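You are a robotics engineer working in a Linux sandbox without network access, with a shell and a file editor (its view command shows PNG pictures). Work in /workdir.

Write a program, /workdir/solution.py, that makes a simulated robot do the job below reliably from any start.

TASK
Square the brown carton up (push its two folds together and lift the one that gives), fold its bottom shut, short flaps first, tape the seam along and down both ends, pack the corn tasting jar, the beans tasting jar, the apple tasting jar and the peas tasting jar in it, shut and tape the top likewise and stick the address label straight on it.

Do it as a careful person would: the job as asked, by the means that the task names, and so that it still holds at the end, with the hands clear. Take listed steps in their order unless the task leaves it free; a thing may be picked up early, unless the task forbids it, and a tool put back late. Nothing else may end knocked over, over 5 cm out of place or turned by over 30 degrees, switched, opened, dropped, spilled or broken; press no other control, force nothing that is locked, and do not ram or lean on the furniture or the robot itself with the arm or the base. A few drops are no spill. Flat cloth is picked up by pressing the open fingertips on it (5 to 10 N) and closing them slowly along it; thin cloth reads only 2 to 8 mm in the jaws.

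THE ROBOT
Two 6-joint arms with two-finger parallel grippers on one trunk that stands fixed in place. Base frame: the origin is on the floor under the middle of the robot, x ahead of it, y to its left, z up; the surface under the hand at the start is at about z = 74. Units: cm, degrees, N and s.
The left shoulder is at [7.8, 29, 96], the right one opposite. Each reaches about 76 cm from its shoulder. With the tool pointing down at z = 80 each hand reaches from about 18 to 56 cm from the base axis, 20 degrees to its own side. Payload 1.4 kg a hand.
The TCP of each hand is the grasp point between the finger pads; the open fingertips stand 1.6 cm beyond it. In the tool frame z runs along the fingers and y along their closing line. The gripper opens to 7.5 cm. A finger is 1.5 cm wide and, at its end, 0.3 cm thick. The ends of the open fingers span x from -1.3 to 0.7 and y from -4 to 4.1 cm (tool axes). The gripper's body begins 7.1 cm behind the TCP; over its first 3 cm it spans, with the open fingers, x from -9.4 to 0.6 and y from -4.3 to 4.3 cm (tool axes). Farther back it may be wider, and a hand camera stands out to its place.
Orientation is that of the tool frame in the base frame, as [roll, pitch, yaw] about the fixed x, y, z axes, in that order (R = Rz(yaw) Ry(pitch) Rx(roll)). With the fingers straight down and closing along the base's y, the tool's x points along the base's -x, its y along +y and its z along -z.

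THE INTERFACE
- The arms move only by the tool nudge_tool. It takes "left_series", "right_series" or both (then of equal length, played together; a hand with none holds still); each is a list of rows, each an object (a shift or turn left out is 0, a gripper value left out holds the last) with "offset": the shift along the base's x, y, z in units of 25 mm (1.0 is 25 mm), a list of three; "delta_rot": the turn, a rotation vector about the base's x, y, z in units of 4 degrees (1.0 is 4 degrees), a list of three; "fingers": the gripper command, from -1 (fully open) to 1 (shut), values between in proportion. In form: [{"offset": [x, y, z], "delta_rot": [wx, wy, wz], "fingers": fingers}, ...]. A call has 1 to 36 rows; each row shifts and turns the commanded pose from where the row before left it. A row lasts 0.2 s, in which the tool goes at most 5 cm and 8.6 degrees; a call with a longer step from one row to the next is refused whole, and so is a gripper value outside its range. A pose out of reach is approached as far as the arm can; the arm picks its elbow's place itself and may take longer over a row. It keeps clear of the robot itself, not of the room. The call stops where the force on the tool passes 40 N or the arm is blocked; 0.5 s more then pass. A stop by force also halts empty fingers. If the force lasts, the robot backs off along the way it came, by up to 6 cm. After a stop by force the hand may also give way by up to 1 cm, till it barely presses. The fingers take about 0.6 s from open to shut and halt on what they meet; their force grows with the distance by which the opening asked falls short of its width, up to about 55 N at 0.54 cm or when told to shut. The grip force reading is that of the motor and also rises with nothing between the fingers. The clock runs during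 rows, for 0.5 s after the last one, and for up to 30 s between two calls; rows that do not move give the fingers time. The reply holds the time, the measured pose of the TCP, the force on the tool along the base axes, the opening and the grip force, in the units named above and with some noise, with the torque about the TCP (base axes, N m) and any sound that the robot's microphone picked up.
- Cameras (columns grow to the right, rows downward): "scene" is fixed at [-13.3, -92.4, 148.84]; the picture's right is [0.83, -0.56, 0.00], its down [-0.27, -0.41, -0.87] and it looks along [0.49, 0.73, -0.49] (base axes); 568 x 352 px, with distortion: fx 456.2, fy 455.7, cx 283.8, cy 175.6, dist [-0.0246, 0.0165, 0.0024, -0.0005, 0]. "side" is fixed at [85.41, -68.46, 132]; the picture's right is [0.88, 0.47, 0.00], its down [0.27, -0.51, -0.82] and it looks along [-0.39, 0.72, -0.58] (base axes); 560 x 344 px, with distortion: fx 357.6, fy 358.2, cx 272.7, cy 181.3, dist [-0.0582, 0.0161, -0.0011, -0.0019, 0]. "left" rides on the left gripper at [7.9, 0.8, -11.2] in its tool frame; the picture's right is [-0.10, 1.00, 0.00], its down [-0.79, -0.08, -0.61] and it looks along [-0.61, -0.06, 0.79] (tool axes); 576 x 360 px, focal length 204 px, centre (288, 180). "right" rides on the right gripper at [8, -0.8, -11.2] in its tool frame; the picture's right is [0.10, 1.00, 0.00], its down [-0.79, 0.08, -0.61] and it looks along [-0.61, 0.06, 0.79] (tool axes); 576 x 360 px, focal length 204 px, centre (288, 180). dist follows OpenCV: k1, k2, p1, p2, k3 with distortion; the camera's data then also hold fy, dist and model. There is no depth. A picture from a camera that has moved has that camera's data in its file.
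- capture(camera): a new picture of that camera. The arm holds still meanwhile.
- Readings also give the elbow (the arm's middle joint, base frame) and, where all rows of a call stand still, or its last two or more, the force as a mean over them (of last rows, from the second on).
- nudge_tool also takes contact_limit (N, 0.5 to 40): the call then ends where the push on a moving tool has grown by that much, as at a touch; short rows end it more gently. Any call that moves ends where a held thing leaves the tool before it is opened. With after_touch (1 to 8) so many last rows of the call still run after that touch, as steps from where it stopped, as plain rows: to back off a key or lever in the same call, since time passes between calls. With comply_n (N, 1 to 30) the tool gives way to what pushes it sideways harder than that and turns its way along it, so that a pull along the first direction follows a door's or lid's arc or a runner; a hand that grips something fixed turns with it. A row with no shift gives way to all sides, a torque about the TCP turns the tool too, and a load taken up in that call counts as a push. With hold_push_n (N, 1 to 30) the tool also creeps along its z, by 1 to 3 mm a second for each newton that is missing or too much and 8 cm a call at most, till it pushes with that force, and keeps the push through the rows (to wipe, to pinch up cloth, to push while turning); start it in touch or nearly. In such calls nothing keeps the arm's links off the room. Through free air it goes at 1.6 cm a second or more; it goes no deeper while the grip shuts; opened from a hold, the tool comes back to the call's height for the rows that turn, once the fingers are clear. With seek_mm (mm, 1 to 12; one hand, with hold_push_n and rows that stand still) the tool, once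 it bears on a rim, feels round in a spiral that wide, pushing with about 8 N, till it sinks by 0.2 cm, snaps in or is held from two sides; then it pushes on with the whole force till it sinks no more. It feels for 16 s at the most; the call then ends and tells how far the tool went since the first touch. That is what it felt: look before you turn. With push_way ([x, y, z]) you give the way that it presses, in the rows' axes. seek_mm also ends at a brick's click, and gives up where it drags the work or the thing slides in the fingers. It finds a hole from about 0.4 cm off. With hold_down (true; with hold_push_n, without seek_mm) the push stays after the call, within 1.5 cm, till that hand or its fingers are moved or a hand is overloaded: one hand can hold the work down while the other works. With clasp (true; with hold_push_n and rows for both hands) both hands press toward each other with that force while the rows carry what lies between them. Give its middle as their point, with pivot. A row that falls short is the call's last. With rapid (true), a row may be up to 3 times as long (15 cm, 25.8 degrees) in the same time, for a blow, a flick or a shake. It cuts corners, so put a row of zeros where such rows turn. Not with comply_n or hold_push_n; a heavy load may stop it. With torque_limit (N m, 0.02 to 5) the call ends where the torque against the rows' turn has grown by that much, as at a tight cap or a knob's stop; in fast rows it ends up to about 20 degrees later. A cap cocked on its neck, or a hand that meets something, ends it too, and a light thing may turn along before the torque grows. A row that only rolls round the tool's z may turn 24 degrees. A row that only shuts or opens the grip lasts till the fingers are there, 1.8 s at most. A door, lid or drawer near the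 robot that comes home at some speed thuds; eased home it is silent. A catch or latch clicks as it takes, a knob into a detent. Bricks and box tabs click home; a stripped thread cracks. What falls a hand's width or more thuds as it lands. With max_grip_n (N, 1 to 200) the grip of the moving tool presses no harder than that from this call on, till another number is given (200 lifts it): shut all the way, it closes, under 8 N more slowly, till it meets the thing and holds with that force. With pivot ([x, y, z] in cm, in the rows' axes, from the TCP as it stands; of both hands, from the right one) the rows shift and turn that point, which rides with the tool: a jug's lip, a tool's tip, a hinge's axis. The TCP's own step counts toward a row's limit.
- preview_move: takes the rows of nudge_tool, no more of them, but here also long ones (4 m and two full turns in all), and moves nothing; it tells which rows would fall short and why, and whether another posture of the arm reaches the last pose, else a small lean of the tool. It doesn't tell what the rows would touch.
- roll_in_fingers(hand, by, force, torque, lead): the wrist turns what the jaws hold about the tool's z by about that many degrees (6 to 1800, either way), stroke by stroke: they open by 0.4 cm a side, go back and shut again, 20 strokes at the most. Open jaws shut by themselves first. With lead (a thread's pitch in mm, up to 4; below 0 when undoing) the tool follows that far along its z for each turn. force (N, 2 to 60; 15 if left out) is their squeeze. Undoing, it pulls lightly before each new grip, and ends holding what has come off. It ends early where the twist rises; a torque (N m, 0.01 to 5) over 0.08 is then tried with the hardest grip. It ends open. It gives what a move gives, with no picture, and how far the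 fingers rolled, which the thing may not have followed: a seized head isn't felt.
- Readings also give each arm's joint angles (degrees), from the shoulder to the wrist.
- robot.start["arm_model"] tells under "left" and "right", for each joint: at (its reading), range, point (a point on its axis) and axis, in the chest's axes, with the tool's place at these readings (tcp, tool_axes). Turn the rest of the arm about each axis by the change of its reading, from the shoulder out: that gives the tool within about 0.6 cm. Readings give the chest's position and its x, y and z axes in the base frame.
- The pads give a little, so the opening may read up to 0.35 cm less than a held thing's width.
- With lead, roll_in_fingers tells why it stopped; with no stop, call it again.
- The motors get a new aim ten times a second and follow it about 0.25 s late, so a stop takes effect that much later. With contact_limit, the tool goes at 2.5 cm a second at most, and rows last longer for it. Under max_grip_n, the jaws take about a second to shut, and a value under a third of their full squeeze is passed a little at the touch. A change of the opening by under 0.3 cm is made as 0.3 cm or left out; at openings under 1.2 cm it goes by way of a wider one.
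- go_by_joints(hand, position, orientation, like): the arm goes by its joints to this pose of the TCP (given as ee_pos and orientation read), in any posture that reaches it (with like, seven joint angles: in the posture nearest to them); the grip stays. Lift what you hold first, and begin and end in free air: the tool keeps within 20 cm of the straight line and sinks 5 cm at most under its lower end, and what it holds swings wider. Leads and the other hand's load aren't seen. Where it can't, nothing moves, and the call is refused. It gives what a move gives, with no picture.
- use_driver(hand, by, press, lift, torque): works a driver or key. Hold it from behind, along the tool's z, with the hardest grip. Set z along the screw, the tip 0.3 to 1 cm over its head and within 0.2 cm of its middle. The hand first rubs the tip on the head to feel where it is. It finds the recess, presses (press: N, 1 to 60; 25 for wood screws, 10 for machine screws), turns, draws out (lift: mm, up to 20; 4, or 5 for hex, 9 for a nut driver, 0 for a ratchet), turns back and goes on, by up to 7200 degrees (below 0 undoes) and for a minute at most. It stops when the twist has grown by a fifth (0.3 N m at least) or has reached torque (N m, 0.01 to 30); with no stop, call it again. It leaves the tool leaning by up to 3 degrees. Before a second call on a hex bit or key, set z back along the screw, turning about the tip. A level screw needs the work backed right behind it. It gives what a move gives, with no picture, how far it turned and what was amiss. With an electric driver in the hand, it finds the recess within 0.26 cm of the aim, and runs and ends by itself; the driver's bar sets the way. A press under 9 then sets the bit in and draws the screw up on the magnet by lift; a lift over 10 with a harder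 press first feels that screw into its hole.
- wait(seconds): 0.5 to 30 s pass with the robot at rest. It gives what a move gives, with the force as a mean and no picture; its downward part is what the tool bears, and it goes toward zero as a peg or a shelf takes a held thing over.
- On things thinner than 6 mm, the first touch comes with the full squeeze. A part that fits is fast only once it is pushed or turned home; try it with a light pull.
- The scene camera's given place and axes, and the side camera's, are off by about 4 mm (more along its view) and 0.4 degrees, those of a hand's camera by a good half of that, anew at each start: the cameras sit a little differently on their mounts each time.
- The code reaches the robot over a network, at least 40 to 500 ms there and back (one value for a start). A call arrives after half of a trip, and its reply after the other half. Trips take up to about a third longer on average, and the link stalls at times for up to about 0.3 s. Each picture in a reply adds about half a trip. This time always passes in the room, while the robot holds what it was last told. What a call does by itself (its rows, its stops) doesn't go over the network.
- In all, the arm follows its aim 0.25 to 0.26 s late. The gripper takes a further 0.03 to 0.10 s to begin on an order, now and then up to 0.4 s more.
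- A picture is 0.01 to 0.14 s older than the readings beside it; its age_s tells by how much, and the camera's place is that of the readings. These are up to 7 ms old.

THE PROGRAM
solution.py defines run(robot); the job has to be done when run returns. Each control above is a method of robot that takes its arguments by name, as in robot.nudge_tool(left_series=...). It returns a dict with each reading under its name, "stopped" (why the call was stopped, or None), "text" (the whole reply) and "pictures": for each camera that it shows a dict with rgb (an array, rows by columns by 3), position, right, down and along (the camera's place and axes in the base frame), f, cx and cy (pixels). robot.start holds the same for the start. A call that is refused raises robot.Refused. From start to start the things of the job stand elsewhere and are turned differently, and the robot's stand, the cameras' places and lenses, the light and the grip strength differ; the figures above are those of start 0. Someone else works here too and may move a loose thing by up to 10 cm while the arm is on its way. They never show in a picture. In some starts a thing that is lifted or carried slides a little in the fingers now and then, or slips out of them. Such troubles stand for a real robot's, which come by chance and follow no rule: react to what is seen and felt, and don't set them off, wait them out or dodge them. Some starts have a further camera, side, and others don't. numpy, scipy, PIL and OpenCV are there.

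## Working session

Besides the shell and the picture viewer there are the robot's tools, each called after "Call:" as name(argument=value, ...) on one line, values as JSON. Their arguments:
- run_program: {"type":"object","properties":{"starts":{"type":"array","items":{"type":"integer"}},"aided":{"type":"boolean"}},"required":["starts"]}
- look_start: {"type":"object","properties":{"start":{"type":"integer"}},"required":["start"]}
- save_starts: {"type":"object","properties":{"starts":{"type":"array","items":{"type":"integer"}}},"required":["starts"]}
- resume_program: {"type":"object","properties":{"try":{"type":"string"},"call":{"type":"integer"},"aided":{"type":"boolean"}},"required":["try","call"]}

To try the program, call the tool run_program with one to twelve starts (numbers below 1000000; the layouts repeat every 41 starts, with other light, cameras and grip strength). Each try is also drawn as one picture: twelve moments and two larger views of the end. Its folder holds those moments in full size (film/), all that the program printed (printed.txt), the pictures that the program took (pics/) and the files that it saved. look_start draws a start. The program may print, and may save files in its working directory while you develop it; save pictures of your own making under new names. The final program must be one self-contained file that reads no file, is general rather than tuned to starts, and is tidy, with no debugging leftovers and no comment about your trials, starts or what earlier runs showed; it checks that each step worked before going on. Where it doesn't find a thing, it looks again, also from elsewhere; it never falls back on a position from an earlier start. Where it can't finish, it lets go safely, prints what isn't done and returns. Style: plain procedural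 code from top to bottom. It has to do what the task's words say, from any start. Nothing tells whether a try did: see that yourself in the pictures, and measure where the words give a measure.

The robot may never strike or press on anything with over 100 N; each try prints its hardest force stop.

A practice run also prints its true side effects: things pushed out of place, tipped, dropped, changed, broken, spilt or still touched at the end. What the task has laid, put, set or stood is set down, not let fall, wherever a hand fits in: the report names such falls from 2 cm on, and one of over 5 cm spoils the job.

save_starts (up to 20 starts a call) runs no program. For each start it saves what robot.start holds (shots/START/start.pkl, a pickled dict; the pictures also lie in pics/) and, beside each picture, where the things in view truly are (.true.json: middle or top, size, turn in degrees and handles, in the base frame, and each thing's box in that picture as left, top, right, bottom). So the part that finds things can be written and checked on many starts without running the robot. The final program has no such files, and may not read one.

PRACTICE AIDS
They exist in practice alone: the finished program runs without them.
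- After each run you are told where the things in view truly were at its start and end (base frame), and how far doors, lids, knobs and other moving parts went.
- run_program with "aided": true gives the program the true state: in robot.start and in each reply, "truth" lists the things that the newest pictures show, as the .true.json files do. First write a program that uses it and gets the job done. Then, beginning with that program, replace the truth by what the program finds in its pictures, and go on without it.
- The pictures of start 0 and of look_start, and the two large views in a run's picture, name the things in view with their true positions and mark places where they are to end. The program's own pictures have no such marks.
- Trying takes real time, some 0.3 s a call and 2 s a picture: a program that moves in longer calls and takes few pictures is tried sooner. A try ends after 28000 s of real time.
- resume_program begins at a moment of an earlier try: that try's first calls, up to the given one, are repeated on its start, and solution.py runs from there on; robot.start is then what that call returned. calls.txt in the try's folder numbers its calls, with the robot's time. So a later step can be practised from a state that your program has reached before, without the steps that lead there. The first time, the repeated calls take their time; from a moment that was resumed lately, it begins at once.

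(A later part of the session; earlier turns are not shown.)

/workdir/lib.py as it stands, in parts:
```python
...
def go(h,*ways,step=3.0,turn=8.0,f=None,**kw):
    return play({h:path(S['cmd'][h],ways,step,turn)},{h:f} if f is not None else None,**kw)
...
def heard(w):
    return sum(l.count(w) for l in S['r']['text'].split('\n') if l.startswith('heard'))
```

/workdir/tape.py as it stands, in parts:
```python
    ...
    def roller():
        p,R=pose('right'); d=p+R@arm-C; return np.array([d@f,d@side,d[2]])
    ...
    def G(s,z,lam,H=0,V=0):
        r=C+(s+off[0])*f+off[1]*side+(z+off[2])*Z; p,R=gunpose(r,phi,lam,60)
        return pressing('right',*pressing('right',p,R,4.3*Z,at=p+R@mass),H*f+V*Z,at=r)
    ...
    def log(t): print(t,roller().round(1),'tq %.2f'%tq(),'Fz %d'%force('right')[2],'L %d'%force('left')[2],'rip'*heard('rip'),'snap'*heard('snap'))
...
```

View /workdir/tmp/a.png

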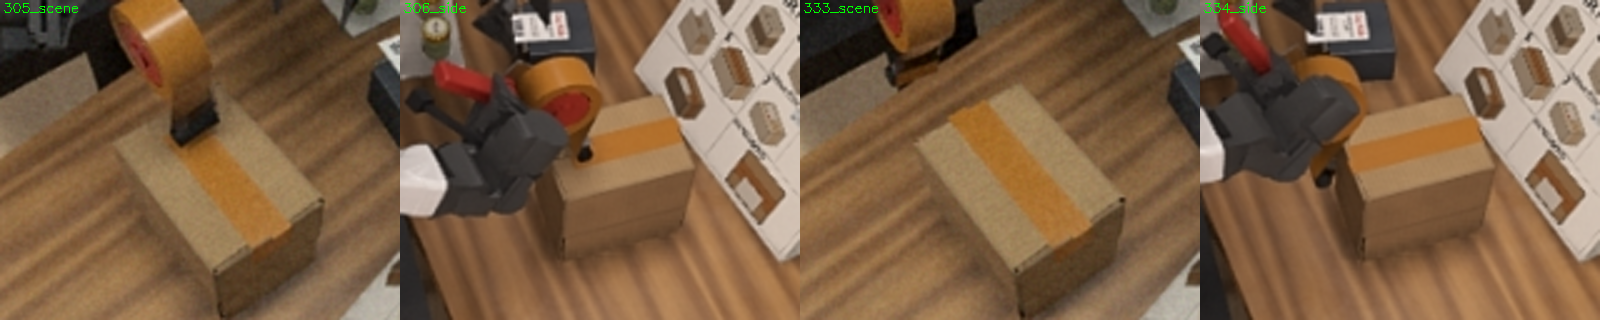

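```bash
cd /workdir; ls; cat kin.py lib.py
```

```text
__pycache__
crop.py
dry.py
geo.py
jac.py
k1.py
k2.py
kin.py
lg.py
lib.py
mont.py
pics
runs
shots
solution.py
start0
tape.py
tmp
tr.py
up.py
vis.py
import numpy as np
from scipy.spatial.transform import Rotation as Rot
D=np.pi/180
def rx(a): return Rot.from_rotvec([a*D,0,0]).as_matrix()
def ry(a): return Rot.from_rotvec([0,a*D,0]).as_matrix()
def rz(a): return Rot.from_rotvec([0,0,a*D]).as_matrix()
DOWN=np.diag([-1.,1,-1])
def tool(yaw=0,pitch=0,roll=0):
    "fingers down, spun by roll about the vertical, leaned forward by pitch, all headed by yaw"
    return rz(yaw)@ry(-pitch)@rz(roll)@DOWN
def fk_model(m,q):
    T=np.array(m['tcp']); R=np.array(m['tool_axes']).T
    pts=[np.array(p,float) for p in m['point']]
    for j in range(6,-1,-1):
        ax=np.array(m['axis'][j])
        if not ax.any(): continue
        M=Rot.from_rotvec(ax/np.linalg.norm(ax)*(q[j]-m['at'][j])*D).as_matrix()
        p=np.array(m['point'][j])
        T=p+M@(T-p); R=M@R
        for k in range(j+1,7): pts[k]=p+M@(pts[k]-p)
    return T+[0,0,96],R,[p+[0,0,96] for p in pts]
LIM=np.array([[-148,173],[-88,118],[2,175],[-88,88],[2,178],[-118,118]],float)
L1,L2,L3,L4,OFF=26.405,25.22,7.40,16.63,4.41
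def ik(h,p,R):
    "joint angles (6) and margin to the limits in degrees; None if too far"
    s=1 if h=='right' else -1
    W=np.asarray(p)-L4*R[:,2]-OFF*R[:,0]
    d=W-np.array([6,-30*s,96])
    az=np.arctan2(d[1],d[0])
    u=np.array([np.cos(az),np.sin(az),0]); n=np.array([-u[1],u[0],0])
    z=R[:,2]
    zp=z-n*(z@n); zp/=np.linalg.norm(zp)
    P5=d-L3*zp
    r=P5@u-2.0; hh=P5[2]
    dist=np.hypot(r,hh)
    c=(dist**2-L1**2-L2**2)/(2*L1*L2)
    if c>1: return None,-(dist-L1-L2)*5-1
    bend=np.arccos(max(c,-1))
    a1=np.arctan2(r,hh)-np.arctan2(L2*np.sin(bend),L1+L2*np.cos(bend))
    q2=a1/D; q4=bend/D+13.75
    pit=np.arctan2(zp@u,zp[2])/D%360
    q5=pit-q2-q4
    lean=np.arcsin(np.clip(z@n,-1,1))/D
    x0=np.cross(n,zp); y0=np.cross(z,x0)
    rol=np.arctan2(R[:,0]@y0,R[:,0]@x0)/D
    q=np.array([s*az/D,q2,q4,q5,90+s*lean*LS,s*rol])
    mg=min((q-LIM[:,0]).min(),(LIM[:,1]-q).min(),bend/D-8)
    return q,mg
LS=-1
def fk(h,q):
    "TCP, tool axes, and each joint's axis and a point on it"
    s=1 if h=='right' else -1
    A=rz(s*q[0]); n=A[:,1]
    p1=np.array([6,-30*s,96.]); p2=p1+2*A[:,0]
    p3=p2+L1*(A@ry(q[1]))[:,2]
    p4=p3+L2*(A@ry(q[1]+q[2]-13.75))[:,2]
    B=A@ry(q[1]+q[2]+q[3]); W=p4+L3*B[:,2]
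    R=B@rx(s*(q[4]-90))@rz(s*q[5])
    p=W+L4*R[:,2]+OFF*R[:,0]
    return p,R,np.array([[0,0,s],n,n,n,s*B[:,0],s*R[:,2]]),np.array([p1,p2,p3,p4,W,W])
KQ=np.array([5,5,5,0.33,0.35,0.21])
def pressing(h,p,R,F,at=None):
    "the pose to command so that the tool stays at p,R while it pushes with F"
    q=ik(h,p,R)[0]
    if q is None: return p,R
    _,_,ax,pt=fk(h,q)
    at=p if at is None else at
    tau=np.einsum('ij,ij->i',ax,np.cross((at-pt)/100,F))
    return fk(h,q+tau/KQ)[:2]
if __name__=='__main__':
    import pickle
    d=pickle.load(open('shots/0/start.pkl','rb'))
    for h in ['left','right']:
        m=d['arm_model'][h]
        for q in [m['at'],[10,30,0,80,40,60,50],[-20,50,0,60,-20,130,-100]]:
            p,R,_=fk_model(m,q)
            p2,R2=fk(h,np.delete(q,2))[:2]; print(h,q,np.round(ik(h,p,R)[0],1),np.round(p2-p,2),abs(R2-R).max())
import numpy as np, time, pickle, cv2
from kin import *
np.set_printoptions(precision=2,suppress=True,linewidth=160)
LOG=[]; TL=[]
S={'robot':None,'r':None,'cmd':{},'n':0}
def init(robot):
    S['robot']=robot; S['r']=robot.start
    if 'left_ee_pos' not in robot.start: S['r']=robot.wait(seconds=0.5)
    for h in ('left','right'): S['cmd'][h]=pose(h)
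def pose(h,r=None):
    r=r or S['r']
    return np.array(r[h+'_ee_pos']), Rot.from_euler('xyz', r[h+'_orientation'], degrees=True).as_matrix()
def force(h): return np.array(S['r'][h+'_force'])
def path(start,ways,step,turn):
    out=[]; p0,R0=start
    for p,R in ways:
        p=p0 if p is None else np.asarray(p,float); R=R0 if R is None else R
        w=Rot.from_matrix(R@R0.T).as_rotvec()
        n=max(1,int(np.ceil(max(np.linalg.norm(p-p0)/step,np.linalg.norm(w)/D/turn)-1e-6)))
        for k in range(1,n+1): out.append((p0+(p-p0)*k/n,Rot.from_rotvec(w*k/n).as_matrix()@R0))
        p0,R0=p,R
    return out
def play(paths,fingers=None,**kw):
    "paths: hand -> list of poses, one a row"
    fingers=fingers or {}
    n=max(len(v) for v in paths.values())
    for h,v in paths.items():
        m=[ik(h,p,R)[1] for p,R in v]
        if min(m)<-0.5:
            k=int(np.argmin(m)); raise RuntimeError('reach %s row %d/%d %s q %s'%(h,k,len(v),v[k][0],ik(h,*v[k])[0]))
    for a in range(0,n,36):
        args={}
        for h,v in paths.items():
            rows=[]; p0,R0=S['cmd'][h]
            for k in range(a,min(n,a+36)):
                p,R=v[min(k,len(v)-1)]
                row={'offset':((p-p0)/2.5).tolist(),'delta_rot':(Rot.from_matrix(R@R0.T).as_rotvec()/D/4).tolist()}
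                if h in fingers: row['fingers']=float(fingers[h])
                rows.append(row); p0,R0=p,R
            args[h+'_series']=rows; S['cmd'][h]=(p0,R0)
        S['r']=S['robot'].nudge_tool(**args,**kw)
        LOG.append({'r':{k:v for k,v in S['r'].items() if k not in('pictures','text')},'cmd':dict(S['cmd']),'kw':kw}); pickle.dump(LOG,open('log.pkl','wb'))
        extra=[l for l in S['r']['text'].split('\n') if not l.startswith(('left_','right_','clock','chest','stopped')) and 'joints allow' not in l]
        if extra and not all(l.startswith('heard') and 'thud' not in l for l in extra): print('  NOTE',S['r']['clock'],str(extra)[:200])
        if S['r']['stopped']:
            if 'as much as was asked' not in S['r']['stopped']: print('STOP',S['r']['clock'],S['r']['stopped'][:110])
            for h in paths: S['cmd'][h]=pose(h)
            break
    return S['r']
def jpath(h,start,ways,step=4.0,turn=8.0):
    out=[]; q0=ik(h,*start)[0]; p0,R0=start
    for p,R in ways:
        p=p0 if p is None else np.asarray(p,float); R=R0 if R is None else R
        q,m=ik(h,p,R)
        if m<0: raise RuntimeError('jreach %s %s %s'%(h,p,q))
        P=[fk(h,q0+(q-q0)*t)[:2] for t in np.linspace(0,1,21)]
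        d=max(max(np.linalg.norm(a[0]-b[0])/step,Rot.from_matrix(a[1]@b[1].T).magnitude()/D/turn) for a,b in zip(P,P[1:]))*20
        n=max(1,int(np.ceil(d)))
        out+=[fk(h,q0+(q-q0)*k/n)[:2] for k in range(1,n+1)]
        q0,p0,R0=q,p,R
    return out
def jgo(f=None,step=4.0,turn=8.0,**ways):
    return play({h:jpath(h,S['cmd'][h],w,step,turn) for h,w in ways.items()},f)
def go(h,*ways,step=3.0,turn=8.0,f=None,**kw):
    return play({h:path(S['cmd'][h],ways,step,turn)},{h:f} if f is not None else None,**kw)
def both(lw,rw,step=3.0,turn=8.0,f=None,**kw):
    return play({'left':path(S['cmd']['left'],lw,step,turn),'right':path(S['cmd']['right'],rw,step,turn)},f,**kw)
def grip(h,f,n=4,**kw):
    return play({h:[S['cmd'][h]]*n},{h:f},**kw)
def cap(c):
    r=S['robot'].capture(camera=c); S['truth']={t['name'].replace('brown carton ',''):t for t in r.get('truth',[])}
    SEEN.update(S['truth']); TL.append((S['r']['clock'],dict(SEEN))); pickle.dump(TL,open('truthlog.pkl','wb')); pickle.dump(SEEN,open('truth.pkl','wb'))
    return r['pictures'][c]
def truth():
    return {t['name'].replace('brown carton ',''):t for t in S['r'].get('truth',[])}
def show(tag,h):
    p,R=pose(h); c,Rc=S['cmd'][h]
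    print(tag,h,'t',S['r']['clock'],'p',p,'err',p-c,Rot.from_matrix(R@Rc.T).as_rotvec()/D,'F',force(h),'w',S['r'][h+'_grip_width'],S['r'][h+'_grip_force'])
SEEN={}
def upd():
    for t in S['r'].get('truth',[]): SEEN[t['name'].replace('brown carton ','')]=t
def cstate(tag='',cam=None):
    if cam: cap(cam); T=S['truth']
    else: T=truth()
    s=' '.join(''.join(w[0] for w in n.split())+'=%d'%t['now'] for n,t in sorted(T.items()) if 'now' in t)
    c=T.get('brown carton'); i=T.get('inside')
    print(tag,s,'| C',c and (c['centre'],c['yaw'],c['tilt']),'in',i and (i['top'],i['yaw']))
    return T
def touch(h,d,n=5,step=0.4):
    p,R=S['cmd'][h]
    r=go(h,(p+np.array(d),R),step=step,contact_limit=n)
    return r['stopped']
def rel(h,d,**kw):
    return go(h,(S['cmd'][h][0]+np.array(d,float),None),**kw)
def brief(h): return '%s p%s F%s'%(h[0],np.round(pose(h)[0],1),np.round(force(h),0))
Z=np.array([0,0,1.])
def ang():
    T=truth(); return ([T[n]['now'] if n!='back wall' else round(180-T[n]['now'],1) for n in ('left wall','right wall','back wall') if n in T]+[None])[0]
CS={'shear':90.}
def carton(tag='',cams=('scene','side'),T=None):
    "true middle O and axes (a: left to right wall, b: front to back wall, c: bottom to top) of the squared carton"
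    if T is None:
        T={}
        for c in cams: cap(c); T.update(S['truth'])
    for n in ('left wall','right wall','back wall'):
        if n in T: CS['shear']=T[n]['now'] if n!='back wall' else 180-T[n]['now']
    k=np.cos(CS['shear']*D)*6.8; s=np.sin(CS['shear']*D)
    W={'front':(-k,-6.9*s,4.55),'back':(k,6.9*s,4.55),'left':(-9.7,0,4.2),'right':(9.7,0,4.2)}
    A=[];B=[]
    for w,(a,b,h) in W.items():
        n='brown carton' if w=='front' else w+' wall'
        if n in T: A.append([a,0,b]); B.append(T[n]['centre'])
        for e,sg in (('top',1),('bottom',-1)):
            n='%s %s flap'%(w,e)
            if n in T: A.append([a,sg*h,b]); B.append(T[n]['pivot'])
    A=np.array(A);B=np.array(B)
    M=Rot.align_vectors(B-B.mean(0),A-A.mean(0))[0].as_matrix(); O=B.mean(0)-M@A.mean(0)
    fl=lambda e:' '.join(w[0]+'%d'%round(T['%s %s flap'%(w,e)]['now']) for w in ('left','right','front','back') if '%s %s flap'%(w,e) in T)
    print(tag,'O',O.round(1),'a',M[:,0].round(2),'c',M[:,1].round(2),'sh %.0f'%CS['shear'],'B:',fl('bottom'),'T:',fl('top'))
    CS.update(O=O,a=M[:,0],c=M[:,1],b=M[:,2],T=T)
    return O,M[:,0],M[:,2],M[:,1]
def az(v): return np.arctan2(v[1],v[0])/D
def dirn(a): return rz(a)[:,0]

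def pick(h,fn,params,boxes=(),w=0.35,skip=0):
    "the parameters whose poses keep the best margin"
    import geo
    best=None
    for a in params:
        W=fn(*a); C,r,m,own=geo.balls(h,np.array([x[0] for x in W]),np.array([x[1] for x in W]),w)
        s=min(m.min()/5,own.min(),geo.gap(C[:,skip:],r[skip:],list(boxes)+geo.BODY).min())
        if best is None or s>best[0]: best=(s,a)
    print('pick',h,round(float(best[0]),1),best[1]); return best[1]
def heard(w):
    return sum(l.count(w) for l in S['r']['text'].split('\n') if l.startswith('heard'))
```

```bash
cd /workdir; cat geo.py k2.py tape.py solution.py; cat dry.py
```

```text
import numpy as np
from scipy.spatial.transform import Rotation as Rot
from kin import D,rx,ry,rz,DOWN,tool,LIM,L1,L2,L3,L4,OFF,KQ
Z=np.array([0,0,1.])
SIDE={'left':-1,'right':1}
def dot(a,b): return (a*b).sum(-1)
def posture(h,p,R):
    "joint angles, margin to the limits, and shoulder, elbow, forearm end and wrist; works on stacks of poses"
    s=SIDE[h]; p=np.asarray(p,float)
    x,z=R[...,0],R[...,2]
    W=p-L4*z-OFF*x
    base=np.array([6,-30*s,96.]); d=W-base
    az=np.arctan2(d[...,1],d[...,0])
    u=np.stack([np.cos(az),np.sin(az),0*az],-1); n=np.cross(Z,u)
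    zn=dot(z,n); zp=z-n*zn[...,None]; zp/=np.linalg.norm(zp,axis=-1,keepdims=True)+1e-9
    P5=W-L3*zp
    r=dot(P5-base,u)-2; hh=P5[...,2]-96; dist=np.hypot(r,hh)
    bend=np.arccos(np.clip((dist**2-L1**2-L2**2)/(2*L1*L2),-1,1))
    a1=np.arctan2(r,hh)-np.arctan2(L2*np.sin(bend),L1+L2*np.cos(bend))
    q2=a1/D; q4=bend/D+13.75
    pit=np.arctan2(dot(zp,u),zp[...,2])/D%360
    x0=np.cross(n,zp); y0=np.cross(z,x0)
    q=np.stack([s*az/D,q2,q4,pit-q2-q4,90-s*np.arcsin(np.clip(zn,-1,1))/D,s*np.arctan2(dot(x,y0),dot(x,x0))/D],-1)
    m=np.minimum(np.minimum(q-LIM[:,0],LIM[:,1]-q).min(-1),(L1+L2-0.25-dist)*8)
    sh=base+2*u; el=sh+L1*(np.sin(a1)[...,None]*u+np.cos(a1)[...,None]*Z)
    return q,m,(sh,el,P5,W-6*x0)
def hand_balls(h,w):
    "centres in the tool frame and radii of balls that fill the hand; the first four are the fingertips"
    B=[]
    for x,y,z,r in [(-0.3,0.2,0.9,0.7),(-0.6,0.3,-0.5,1.0),(-0.2,0.6,-2.2,0.8),(-3.4,0.6,-2.2,1.1),(-0.3,1.0,-4.2,1.1),(-2.8,1.0,-4.2,1.2),(-5.4,1.0,-4.2,1.2),(-0.6,1.3,-6.2,1.3),(-4.4,1.3,-6.2,1.3),(-7.6,1.3,-6.2,1.3)]:
        B+=[(x,s*(w/2+y),z,r) for s in (1,-1)]
    B+=[(x,y,-8.6,1.6) for x in (-0.9,-4.4,-7.9) for y in (-3,0,3)]
    B+=[(-4.4,0,-12.5,3.3),(-4.4,0,-16.6,3.8),(2,0,-11.2,0.9),(5,0,-11.2,0.9),(7.9,-0.8*SIDE[h],-11.2,1.7)]
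    B=np.array(B); return B[:,:3],B[:,3]
def balls(h,p,R,w=0):
    q,m,(sh,el,P5,W)=posture(h,p,R)
    c,r=hand_balls(h,w)
    C=np.asarray(p)[...,None,:]+np.einsum('...ij,nj->...ni',R,c)
    arm=np.stack([W]+[P5+(el-P5)*t for t in (0,0.25,0.5,0.75,1)],-2)
    upper=np.stack([sh+(el-sh)*t for t in (-0.2,0,0.2,0.4,0.6)],-2)
    own=(np.linalg.norm(C[...,:,None,:]-upper[...,None,:,:],axis=-1)-r[:,None]-4.0).min((-1,-2))
    return np.concatenate([C,arm],-2),np.r_[r,[3.8]*6],m,own
def box(c,half,A=np.eye(3)): return np.asarray(c,float),np.asarray(half,float),A
def gap(C,r,boxes):
    g=np.full(C.shape[:-1],99.)
    for c,half,A in boxes:
        e=np.abs((C-c)@A)-half
        g=np.minimum(g,np.linalg.norm(np.maximum(e,0),axis=-1)+np.minimum(e.max(-1),0)-r)
    return g

BODY=[box([4,0,82],[11,43,5]),box([-4,0,115],[3.5,3.5,30])]
TABLE=[box([60,0,64],[60,120,10])]
def dirn(a): return np.array([np.cos(a*D),np.sin(a*D),0])
def flap_frame(O,yaw,k):
    "hinge middle and outward direction of upper flap k (0 far, 1 left, 2 near, 3 right)"
    o=dirn(yaw+90*k)
    return O+o*(6.9 if k%2 else 9.7)+Z*(4.55 if k%2 else 4.2),o
def carton_boxes(O,yaw,angles):
    B=[]
    for k in range(4):
        H,o=flap_frame(O,yaw,k); e=np.cross(Z,o); half=9.7 if k%2 else 6.9
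        B.append(box([*H[:2],(H[2]+74)/2],[0.2,half,(H[2]-74)/2],np.c_[o,e,Z]))
        if angles[k] is not None:
            f=np.cos(angles[k]*D)*Z-np.sin(angles[k]*D)*o
            B.append(box(H+3.4*f,[0.2,half-0.2,3.4],np.c_[np.cross(e,f),e,f]))
    return B
def attitudes(azs,leans,rolls):
    K=[(a,l,r) for l in leans for a in (azs if l else azs[:1]) for r in rolls]
    return np.array([tool(*k) for k in K]),K
def rate(h,tips,scenes,Rs,w=0,skip=4,reach=1.3):
    "for each attitude: its worst clearance in cm (joint margins count 5 degrees a cm), and its balls"
    R=np.broadcast_to(Rs[:,None],(len(Rs),len(tips),3,3)) if Rs.ndim==3 else Rs
    C,r,m,own=balls(h,np.asarray(tips)-reach*R[...,2],R,w)
    g=np.stack([gap(C[:,k,skip:],r[skip:],s+BODY).min(-1) for k,s in enumerate(scenes)],1)
    return np.minimum(np.minimum(g,own),m/5).min(1),C,r
def pair(L,Rr,n=40):
    (sl,Cl,rl),(sr,Cr,rr)=L,Rr
    best=(-99,0,0)
    for i in np.argsort(-sl)[:n]:
        for j in np.argsort(-sr)[:n]:
            s=min(sl[i],sr[j])
            if s+0.1*(sl[i]+sr[j])<=best[0]: break
            d=(np.linalg.norm(Cl[i][:,:,None]-Cr[j][:,None],axis=-1)-rl[:,None]-rr).min()
            best=max(best,(min(s,d/1.5)+0.1*(sl[i]+sr[j]),i,j))
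    return best
def on_flap(O,yaw,k,t,r=5.0,e=0):
    H,o=flap_frame(O,yaw,k)
    return H+e*np.cross(Z,o)+r*(np.cos(t*D)*Z-np.sin(t*D)*o)+0.6*(np.cos(t*D)*o+np.sin(t*D)*Z)
def pinch_pose(O,yaw,k,t,psi,flip,e,r=4.8):
    "TCP and axes of a hand that pinches flap k folded by t, leaning by psi along the hinge"
    H,o=flap_frame(O,yaw,k); u=np.cross(Z,o); f=np.cos(t*D)*Z-np.sin(t*D)*o
    z=-f*np.cos(psi*D)+u*np.sin(psi*D); y=np.cross(u,f)*flip
    return H+e*u+r*f,np.c_[np.cross(y,z),y,z]
from kin import *
Z=np.array([0,0,1.])
def gunpose(roller,phi,lam,beta,u=-6,w=-0.8):
    t=np.array([np.cos(phi*D),np.sin(phi*D),0])
    g1=-(Z*np.cos(lam*D)+t*np.sin(lam*D)); g2=-(t*np.cos(lam*D)-Z*np.sin(lam*D)); g3=np.cross(g1,g2)
    z=-g3*np.sin(beta*D)+g1*np.cos(beta*D); y=g2
    return roller-(14.2-u)*g1+3.2*g2+w*g3,np.c_[np.cross(y,z),y,z]
def rng(a):
    return '%3d..%3d'%(a[0],a[-1]) if a else '   --   '
if __name__=='__main__':
  for top in (83.7,90.5):
    for beta in (60,75,90):
        print('top',top,'beta',beta)
        for phi in range(120,241,15):
            t=np.array([np.cos(phi*D),np.sin(phi*D),0]); s=''
            for c in [(36,-8),(44,-12),(50,-18)]:
                c3=np.array([*c,top])
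                f=lambda u,dz,lam: ik('right',*gunpose(c3+t*u+Z*dz,phi,lam,beta))[1]>2
                a=[l for l in range(-30,91,5) if f(-10.9,-4,l) and f(-10,1.2,l)]
                b=[l for l in range(-30,91,5) if f(10.9,-4,l) and f(10,1.2,l)]
                s+=' | %s %s'%(rng(a),rng(b))
            print('  phi',phi,s)
from lib import *
from k2 import gunpose
def tape(O,yaw,top,leave,hold,dy=0.0,depth=3.6,lam0=19):
    "O middle, yaw: azimuth of the far end"
    f=dirn(yaw); side=np.cross(Z,f); phi=yaw+180; C=np.array([O[0],O[1],top])+dy*side
    p0,R0=gunpose(np.zeros(3),phi,0,60); arm=R0.T@(-p0); mass=R0.T@(Z*10+f*5-p0)
    def roller():
        p,R=pose('right'); d=p+R@arm-C; return np.array([d@f,d@side,d[2]])
    off=np.zeros(3)
    def G(s,z,lam,H=0,V=0):
        r=C+(s+off[0])*f+off[1]*side+(z+off[2])*Z; p,R=gunpose(r,phi,lam,60)
        return pressing('right',*pressing('right',p,R,4.3*Z,at=p+R@mass),H*f+V*Z,at=r)
    tq=lambda: np.array(S['r']['right_wrist_torque'])@side
    def log(t): print(t,roller().round(1),'tq %.2f'%tq(),'Fz %d'%force('right')[2],'L %d'%force('left')[2],'rip'*heard('rip'),'snap'*heard('snap'))
    go('right',G(14,-depth,lam0),step=1,turn=3); go('right',G(13,-depth,lam0),step=0.3)
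    off+=np.array([13,0,-depth])-roller(); print('off',off)
    go('right',G(13,-depth,lam0),step=0.3); t0=tq(); log('free')
    H=0
    go('right',G(11.1,-depth,lam0),step=0.3); log('at')
    for k in range(8):
        got=(t0-tq())/0.205
        if got>4.5 or H<-8: break
        H-=np.clip(5.2-got,1,2.5); go('right',G(11.1,-depth,lam0,H),step=0.3,turn=1); log('H%.1f'%H)
    go('right',G(11.1,-1,lam0,H,1.5),step=0.3); log('up'); wall=roller()[0]; z=-1
    for k in range(10):
        z+=0.4; go('right',G(11.1,z,lam0,H,1.5),step=0.4)
        if wall-roller()[0]>0.3: break
    log('z%.1f'%z); r=roller(); d=np.clip(wall-r[0],0,1.2); level=r[2]-np.sqrt(1.44-(1.2-d)**2); print('level',level,'wall',wall)
    off[2]+=level+0.35
    for k in range(3):
        go('right',G(wall-1,1.4,lam0,-3,-1),G(wall-2.2,1.3,lam0+1,-2,-5),G(wall-3.5,1.2,lam0+3,-1.5,-8),step=0.3,turn=1.5); log('over')
        if roller()[0]<wall-2: break
        off[2]+=0.35
    else: raise RuntimeError('not over')
    leave(); s=wall-15.5
    go('right',G(s,1.2,47,-1.5,-8),step=0.4,turn=2); log('top')
    hold(); s-=1.5
    go('right',G(s,1.2,48,-1.5,-7),step=0.4,turn=2); log('top'); z0=roller()[2]
    for k in range(12):
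        s-=0.5; go('right',G(s,1.2,48,-1.5,-7),step=0.5)
        if z0-roller()[2]>0.4: break
    log('s%.1f'%s); e=roller()[0]
    go('right',G(e,-0.5,48,3,-2),step=0.3,turn=1.5); log('round'); H=3
    e=roller()[0]
    go('right',G(e,-1.0,48,7,-2),step=0.3,turn=1.5); log('wall')
    go('right',G(e,-3.0,48,7,-2),step=0.3,turn=1.5); log('down')
    go('right',G(e,-5.0,48,7,-2),step=0.3,turn=1.5); log('down')
    for lam in range(45,26,-3):
        go('right',G(e,-5.0,lam,6,-2),step=0.4,turn=1.5); log('lam%d'%lam)
        if heard('snap'): break
    go('right',G(e,-5.0,lam),G(e-2.5,-5,lam),G(e-2.5,4,lam),step=0.8,turn=2); log('off')
import sys; sys.path.insert(0,'/workdir')
from lib import *
from tape import tape
def run(robot):
    init(robot)
    O=np.array([47.5,-11.5,85.4]); top=90.1
    R=tool(-42,52); p=np.array([O[0]-4,O[1],top+0.4])-1.45*R[:,2]
    def press(p,R,F): go('left',pressing('left',p,R,-F*Z),step=0.4,turn=1.5)
    q,Rq=pose('left'); S['cmd']['left']=pressing('left',q,Rq,-8*Z)
    go('left',pressing('left',p,R,-5*Z),step=0.5,turn=2); print(brief('left')); grip('left',-1,4); press(p,R,27); print(brief('left')); O=carton('held')[0]
    def leave():
        go('left',(p,R),step=0.6,turn=2); go('left',(p+Z*2,R),([40,8,96],tool(-55,50)),step=2)
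    def hold():
        O2=carton('mid')[0]; R2=tool(-65,55); p2=np.array([O2[0]+3,O2[1]+3,top+0.4])-1.45*R2[:,2]; S['hold']=(p2,R2)
        go('left',(p2+Z*3,R2),step=2); go('left',(p2,R2),step=0.6); press(p2,R2,27); print(brief('left'))
    tape(O,0,top,leave,hold,dy=1.0)
    p2,R2=S['hold']; go('left',(p2,R2),step=0.6,turn=2); go('left',(p2+Z*3,R2),([40,10,99],tool(-45,45)),step=2)
    carton('end')
# dry.py RUN CALL : run solution.py on a kinematic mock from that moment
import sys,os,glob,pickle,runpy,numpy as np
from scipy.spatial.transform import Rotation as Rot
run=glob.glob('/workdir/runs/%s_*'%sys.argv[1])[0]; call=int(sys.argv[2])
t=0 if call==0 else float([l.split()[1] for l in open(run+'/calls.txt') if l.split()[0]==str(call)][0])
st=pickle.load(open('/workdir/shots/%d/start.pkl'%(int(run.split('start')[1])%41),'rb'))
r={k:v for k,v in st.items() if k!='pictures'}
if os.path.exists(run+'/log.pkl'):
    for e in pickle.load(open(run+'/log.pkl','rb')):
        if e['r']['clock']<=t+0.06: r=e['r']
T=pickle.load(open(run+'/truth.pkl','rb')) if os.path.exists(run+'/truth.pkl') else {}
if os.path.exists(run+'/truthlog.pkl'):
    for tt,TT in pickle.load(open(run+'/truthlog.pkl','rb')):
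        if tt<=t+0.06: T=TT
if len(sys.argv)>4: T=pickle.load(open(glob.glob('/workdir/runs/%s_*'%sys.argv[4])[0]+'/truth.pkl','rb'))
if not T:
    sys.path.insert(0,'/workdir'); from tr import truth; os.chdir('/workdir'); T=truth(int(run.split('start')[1])%41)
class M:
    class Refused(Exception): pass
    def __init__(s): s.r=dict(r,text='',stopped=None,truth=list(T.values())); s.start=dict(s.r); s.n=0
    def nudge_tool(s,**k):
        for h in('left','right'):
            for row in k.get(h+'_series',[]):
                o=np.array(row['offset'])*2.5; w=np.array(row['delta_rot'])*4
                assert np.linalg.norm(o)<5.01 and np.linalg.norm(w)<8.61,(o,w)
                s.r[h+'_ee_pos']=np.array(s.r[h+'_ee_pos'])+o
                s.r[h+'_orientation']=(Rot.from_rotvec(w,degrees=True)*Rot.from_euler('xyz',s.r[h+'_orientation'],degrees=True)).as_euler('xyz',degrees=True)
        return dict(s.r)
    def wait(s,**k): return dict(s.r)
    def capture(s,camera): return {'pictures':{camera:st['pictures'].get(camera)},'truth':list(T.values())}
os.chdir('/workdir/tmp')
import io,contextlib
with contextlib.redirect_stdout(io.StringIO()) if len(sys.argv)<4 else contextlib.nullcontext():
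    try: runpy.run_path('/workdir/solution.py')['run'](M()); err=None
    except Exception as e:
        import traceback; err=[f for f in traceback.extract_tb(e.__traceback__) if 'solution' in f.filename][-1].lineno,repr(e)
print('dry:',err or 'ok')
```

```bash
cd /workdir; tail -50 runs/052_start13/calls.txt | cut -c1-110; cat runs/052_start13/printed.txt | cut -c1-150
```

```text
235 316.5 s nudge_tool
236 318.7 s nudge_tool
237 320.3 s nudge_tool
238 324.7 s nudge_tool
239 324.8 s capture
240 325.0 s capture
241 326.5 s nudge_tool
242 327.9 s nudge_tool
243 329.5 s nudge_tool
244 331.5 s nudge_tool
245 333.1 s nudge_tool
246 334.5 s nudge_tool
247 335.7 s nudge_tool
248 338.5 s nudge_tool
249 339.5 s nudge_tool
250 340.6 s nudge_tool
251 341.5 s nudge_tool
252 345.8 s nudge_tool
253 349.5 s nudge_tool
254 352.3 s nudge_tool
255 360.1 s nudge_tool
256 363.9 s nudge_tool
257 364.0 s capture
258 364.2 s capture
259 366.8 s nudge_tool
260 368.5 s nudge_tool
261 373.7 s nudge_tool
262 375.3 s nudge_tool
263 376.1 s nudge_tool
264 376.9 s nudge_tool
265 377.7 s nudge_tool
266 378.5 s nudge_tool
267 379.3 s nudge_tool
268 380.1 s nudge_tool
269 382.3 s nudge_tool
270 383.7 s nudge_tool
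271 385.7 s nudge_tool
272 387.7 s nudge_tool
273 388.9 s nudge_tool
274 390.1 s nudge_tool
275 391.4 s nudge_tool
276 392.6 s nudge_tool
277 393.8 s nudge_tool
278 395.0 s nudge_tool
279 396.2 s nudge_tool
280 401.0 s nudge_tool
281 404.9 s nudge_tool
282 408.4 s nudge_tool
283 408.5 s capture
284 408.6 s capture
l p[ 42.8 -11.1  92.1] F[0. 0. 6.]
l p[ 42.4 -11.2  90.6] F[-0.  0. 21.]
held O [ 47.5 -11.4  85.4] a [-1.   -0.01 -0.  ] c [ 0.  0. -1.] sh 87 B: l94 r93 f90 b90 T: r0
off [-0.89 -0.53 -1.02]
free [13.   0.1 -3.7] tq 0.18 Fz -2 L 21  
at [12.1  0.  -3.3] tq -0.03 Fz -3 L 20  
H-2.5 [11.9  0.3 -3.2] tq -0.42 Fz -4 L 20  
H-4.8 [11.6  0.3 -3.2] tq -0.60 Fz -1 L 20  
H-6.2 [11.4  0.3 -3.3] tq -0.76 Fz -3 L 21  
up [11.   0.3 -0.9] tq -0.72 Fz -6 L 20 rip 
z0.2 [10.5  0.9  0.8] tq -0.58 Fz -3 L 21 rip 
level -0.14453573886078486 wall 10.991060865694685
over [6.9 0.6 1.4] tq -0.28 Fz 3 L 20 rip 
top [-5.3  0.4  1.6] tq -0.60 Fz 3 L 0 ripriprip 
mid O [ 47.3 -11.1  85.4] a [-1.   -0.03  0.  ] c [-0.  0. -1.] sh 87 B: l94 r93 f90 b90 T: r0 f1
l p[49.  -7.4 90.4] F[ 1.  4. 22.]
top [-6.5  0.2  1.5] tq -0.49 Fz 0 L 21 rip 
s-9.0 [-12.3  -0.2  -1.4] tq 0.27 Fz -4 L 21  
round [-11.9  -0.4   0.1] tq 0.35 Fz -3 L 21  
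wall [-10.2  -0.3   1.1] tq 0.55 Fz -2 L 21  
down [-10.2   0.9   0.9] tq 0.41 Fz 1 L 21  
down [-10.2   2.4   0.7] tq 0.18 Fz 7 L 22  
lam45 [-10.2   2.7   0.6] tq 0.09 Fz 4 L 21  
lam42 [-10.2   2.9   0.6] tq 0.16 Fz 5 L 21  
lam39 [-10.2   3.3   0.5] tq 0.22 Fz 7 L 21  
lam36 [-10.2   3.3   0.5] tq 0.29 Fz 10 L 21  
lam33 [-10.2   3.5   0.4] tq 0.36 Fz 9 L 21  
lam30 [-10.2   3.7   0.4] tq 0.40 Fz 11 L 20  
lam27 [-10.2   3.9   0.4] tq 0.50 Fz 11 L 21  
off [-14.5   0.3   4.4] tq 0.21 Fz -5 L 22  snap
end O [ 47.3 -11.   85.4] a [-1.   -0.03 -0.  ] c [ 0.  0. -1.] sh 87 B: l95 r93 f90 b90 T: r0 f2
```

```bash
cd /workdir; python - <<'E'
s=open('tape.py').read()
a=s.index("    log('s%.1f'%s); e=roller()[0]")
s=s[:a]+'''    log('s%.1f'%s); e=wall-22.2
    for k in range(3):
        r=roller(); off[0]+=0.7*(e-1.0-r[0]) if k else 0; off[2]+=0.7*(-2.4-r[2]) if k else 0
        go('right',G(e-1.0,-2.4,48),step=0.4,turn=1.5); log('low')
        if abs(roller()[2]+2.4)<0.4: break
    t0=tq(); H=0
    go('right',G(e,-2.4,48),step=0.3); log('at')
    for k in range(8):
        got=(tq()-t0)/0.16
        if got>4.5 or H>8: break
        H+=np.clip(5.2-got,1,2.5); go('right',G(e,-2.4,48,H,-1),step=0.3,turn=1); log('H%.1f'%H)
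    go('right',G(e,-3.6,48,H,-1.5),step=0.3,turn=1.5); log('down')
    go('right',G(e,-5.0,48,H,-1.5),step=0.3,turn=1.5); log('down')
    for lam in range(45,26,-3):
        go('right',G(e,-5.0,lam,H-1,-1.5),step=0.4,turn=1.5); log('lam%d'%lam)
        if heard('snap'): break
    go('right',G(e,-5.0,lam),G(e-2.5,-5,lam),G(e-2.5,4,lam),step=0.8,turn=2); log('off')
'''
open('tape.py','w').write(s)
E
python dry.py 039 235
```

```text
dry: ok
```

Call:
resume_program(try="039_start13", call=235, aided=true)

```text
start 13: the program ran to its end; ended at 411 s after 51 calls; force stops 0; side effects: gift gun is still touched; picture: runs/053_start13/film.png
truly, at the start (base frame, cm): brown carton middle [32.4, 1.0, 74.2], turned -92.0 degrees; corn tasting jar middle [22.3, 36.4, 77.9], turned -96.0 degrees; brown carton inside top [28.4, 1.1, 81.1], turned -92.0 degrees; beans tasting jar middle [21.3, 27.4, 77.9], turned -96.0 degrees; apple tasting jar middle [30.9, 35.4, 77.9], turned -96.0 degrees; peas tasting jar middle [29.9, 26.5, 77.9], turned -96.0 degrees; address label middle [45.7, 21.6, 81.5], turned -101.0 degrees; brown carton left bottom flap middle [24.9, 4.0, 74.8], turned to 0.0 degrees (shut 90.0, open 0.0); brown carton left wall middle [32.5, 3.7, 74.8], turned to 2.0 degrees (shut 90.0, open 0.0); brown carton front bottom flap middle [24.4, 1.3, 74.2], turned to 0.0 degrees (shut 90.0, open 0.0); brown carton left top flap middle [40.1, 3.4, 74.8], turned to 0.0 degrees (shut 90.0, open 0.0); brown carton back bottom flap middle [23.9, -12.2, 75.0], turned to 0.0 degrees (shut 90.0, open 0.0); brown carton back wall middle [31.9, -12.5, 75.0], turned to 178.0 degrees (shut 90.0, open 0.0); brown carton front top flap middle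 [40.4, 0.7, 74.2], turned to 0.0 degrees (shut 90.0, open 0.0); tasting jar board middle [26.1, 31.4, 74.4], turned -96.0 degrees; brown carton back top flap middle [39.9, -12.8, 75.0], turned to 0.0 degrees (shut 90.0, open 0.0)
truly, at the end (base frame, cm): brown carton middle [47.5, -4.2, 85.4], turned -179.0 degrees; corn tasting jar middle [22.3, 36.4, 77.9], turned -96.0 degrees; brown carton inside top [47.7, -11.1, 89.4], turned -179.0 degrees; beans tasting jar middle [21.3, 27.4, 77.9], turned -96.0 degrees; apple tasting jar middle [30.9, 35.4, 77.9], turned -96.0 degrees; peas tasting jar middle [29.9, 26.5, 77.9], turned -96.0 degrees; address label middle [45.7, 21.6, 81.5], turned -101.0 degrees; red tape gun middle [28.1, -11.4, 107.6], turned -4.0 degrees; brown carton front bottom flap middle [47.6, -7.6, 89.9], turned to 90.5 degrees (shut 90.0, open 0.0); brown carton right bottom flap middle [41.1, -11.4, 89.4], turned to 92.8 degrees (shut 90.0, open 0.0); brown carton right wall middle [37.7, -11.3, 85.4], turned to 87.2 degrees (shut 90.0, open 0.0); label feeder middle [49.0, 21.0, 77.7], turned -101.0 degrees; brown carton left bottom flap middle [53.6, -10.8, 89.3], turned to 93.9 degrees (shut 90.0, open 0.0); brown carton front top flap middle [47.5, -4.3, 77.4], turned to 1.6 degrees (shut 90.0, open 0.0); brown carton back bottom flap middle [47.1, -14.6, 89.9], turned to 90.4 degrees (shut 90.0, open 0.0); brown carton right top flap middle [37.7, -11.3, 77.8], turned to -0.0 degrees (shut 90.0, open 0.0)
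truly, parts that move: brown carton left bottom flap turns from 90 (shut) to 0 (open) degrees: 0 at the start, 0 to 93.9 on the way, 93.9 at the end; brown carton left wall turns from 90 (shut) to 0 (open) degrees: 2 at the start, 2 to 87.2 on the way, 87.2 at the end; brown carton front bottom flap turns from 90 (shut) to 0 (open) degrees: 0 at the start, 0 to 90.5 on the way, 90.5 at the end; brown carton left top flap turns from 90 (shut) to 0 (open) degrees: 0 at the start, 0 to 0 on the way, 0 at the end; brown carton back bottom flap turns from 90 (shut) to 0 (open) degrees: 0 at the start, 0 to 90.4 on the way, 90.4 at the end; brown carton back wall turns from 90 (shut) to 0 (open) degrees: 178 at the start, 92.8 to 178 on the way, 92.8 at the end; brown carton front top flap turns from 90 (shut) to 0 (open) degrees: 0 at the start, 0 to 1.6 on the way, 1.6 at the end; brown carton back top flap turns from 90 (shut) to 0 (open) degrees: 0 at the start, 0 to 3.6 on the way, 3.6 at the end
l p[ 42.8 -11.1  92.1] F[0. 0. 6.]
l p[ 42.4 -11.2  90.6] F[-0.  0. 21.]
held O [ 47.5 -11.4  85.4] a [-1.   -0.01 -0.  ] c [ 0.  0. -1.] sh 87 B: l94 r93 f90 b90 T: r0
off [-0.86 -0.69 -1.06]
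free [13.   0.1 -3.7] tq 0.19 Fz -2 L 20  
at [12.1  0.  -3.2] tq -0.03 Fz -3 L 20  
H-2.5 [11.9  0.1 -3.2] tq -0.41 Fz -5 L 20  
H-4.8 [11.5  0.2 -3.2] tq -0.62 Fz -4 L 20  
H-6.0 [11.4  0.2 -3.3] tq -0.76 Fz 0 L 21  
up [11.1  0.1 -0.8] tq -0.65 Fz -4 L 20 rip 
z0.2 [10.7  0.5  0.8] tq -0.58 Fz -4 L 19 rip 
level -0.14809286974248137 wall 11.099809975808498
over [7.1 0.4 1.5] tq -0.22 Fz 4 L 20 rip 
top [-4.9  0.4  1.6] tq -0.63 Fz 3 L 0 ripriprip 
mid O [ 47.4 -11.1  85.4] a [-1.   -0.03 -0.  ] c [ 0. -0. -1.] sh 87 B: l94 r93 f90 b90 T: r0 f1
l p[49.  -7.3 90.3] F[ 0.  5. 23.]
top [-6.2 -0.2  1.4] tq -0.51 Fz 2 L 22 rip 
s-9.4 [-13.   -0.4  -1.8] tq 0.23 Fz -4 L 22  
low [-12.3   0.   -1.8] tq 0.35 Fz -3 L 21  
low [-12.2   0.   -2.2] tq 0.38 Fz -3 L 22  
at [-11.3   0.   -2.4] tq 0.30 Fz -5 L 22  
H2.5 [-10.7  -0.3  -2.1] tq 0.42 Fz -3 L 21  
H5.0 [-10.5  -0.4  -1.9] tq 0.76 Fz -4 L 22  
H7.5 [-10.4  -0.3  -1.8] tq 0.94 Fz -4 L 22 rip 
H9.2 [-10.2  -0.5  -1.6] tq 1.07 Fz -5 L 22  
down [-10.2  -0.5  -2.6] tq 1.15 Fz -3 L 21  
down [-10.2  -0.4  -4. ] tq 1.01 Fz -3 L 21 rip 
lam45 [-10.2  -0.3  -4.2] tq 0.95 Fz -5 L 21  
lam42 [-10.2  -0.3  -4.3] tq 0.97 Fz -5 L 21  
lam39 [-10.2  -0.2  -4.4] tq 0.95 Fz -6 L 21  snap
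off [-13.5   0.1   4.2] tq 0.29 Fz -5 L 21  
end O [ 47.4 -11.1  85.4] a [-1.   -0.02  0.  ] c [-0. -0. -1.] sh 87 B: l94 r93 f90 b90 T: r0 f2
```

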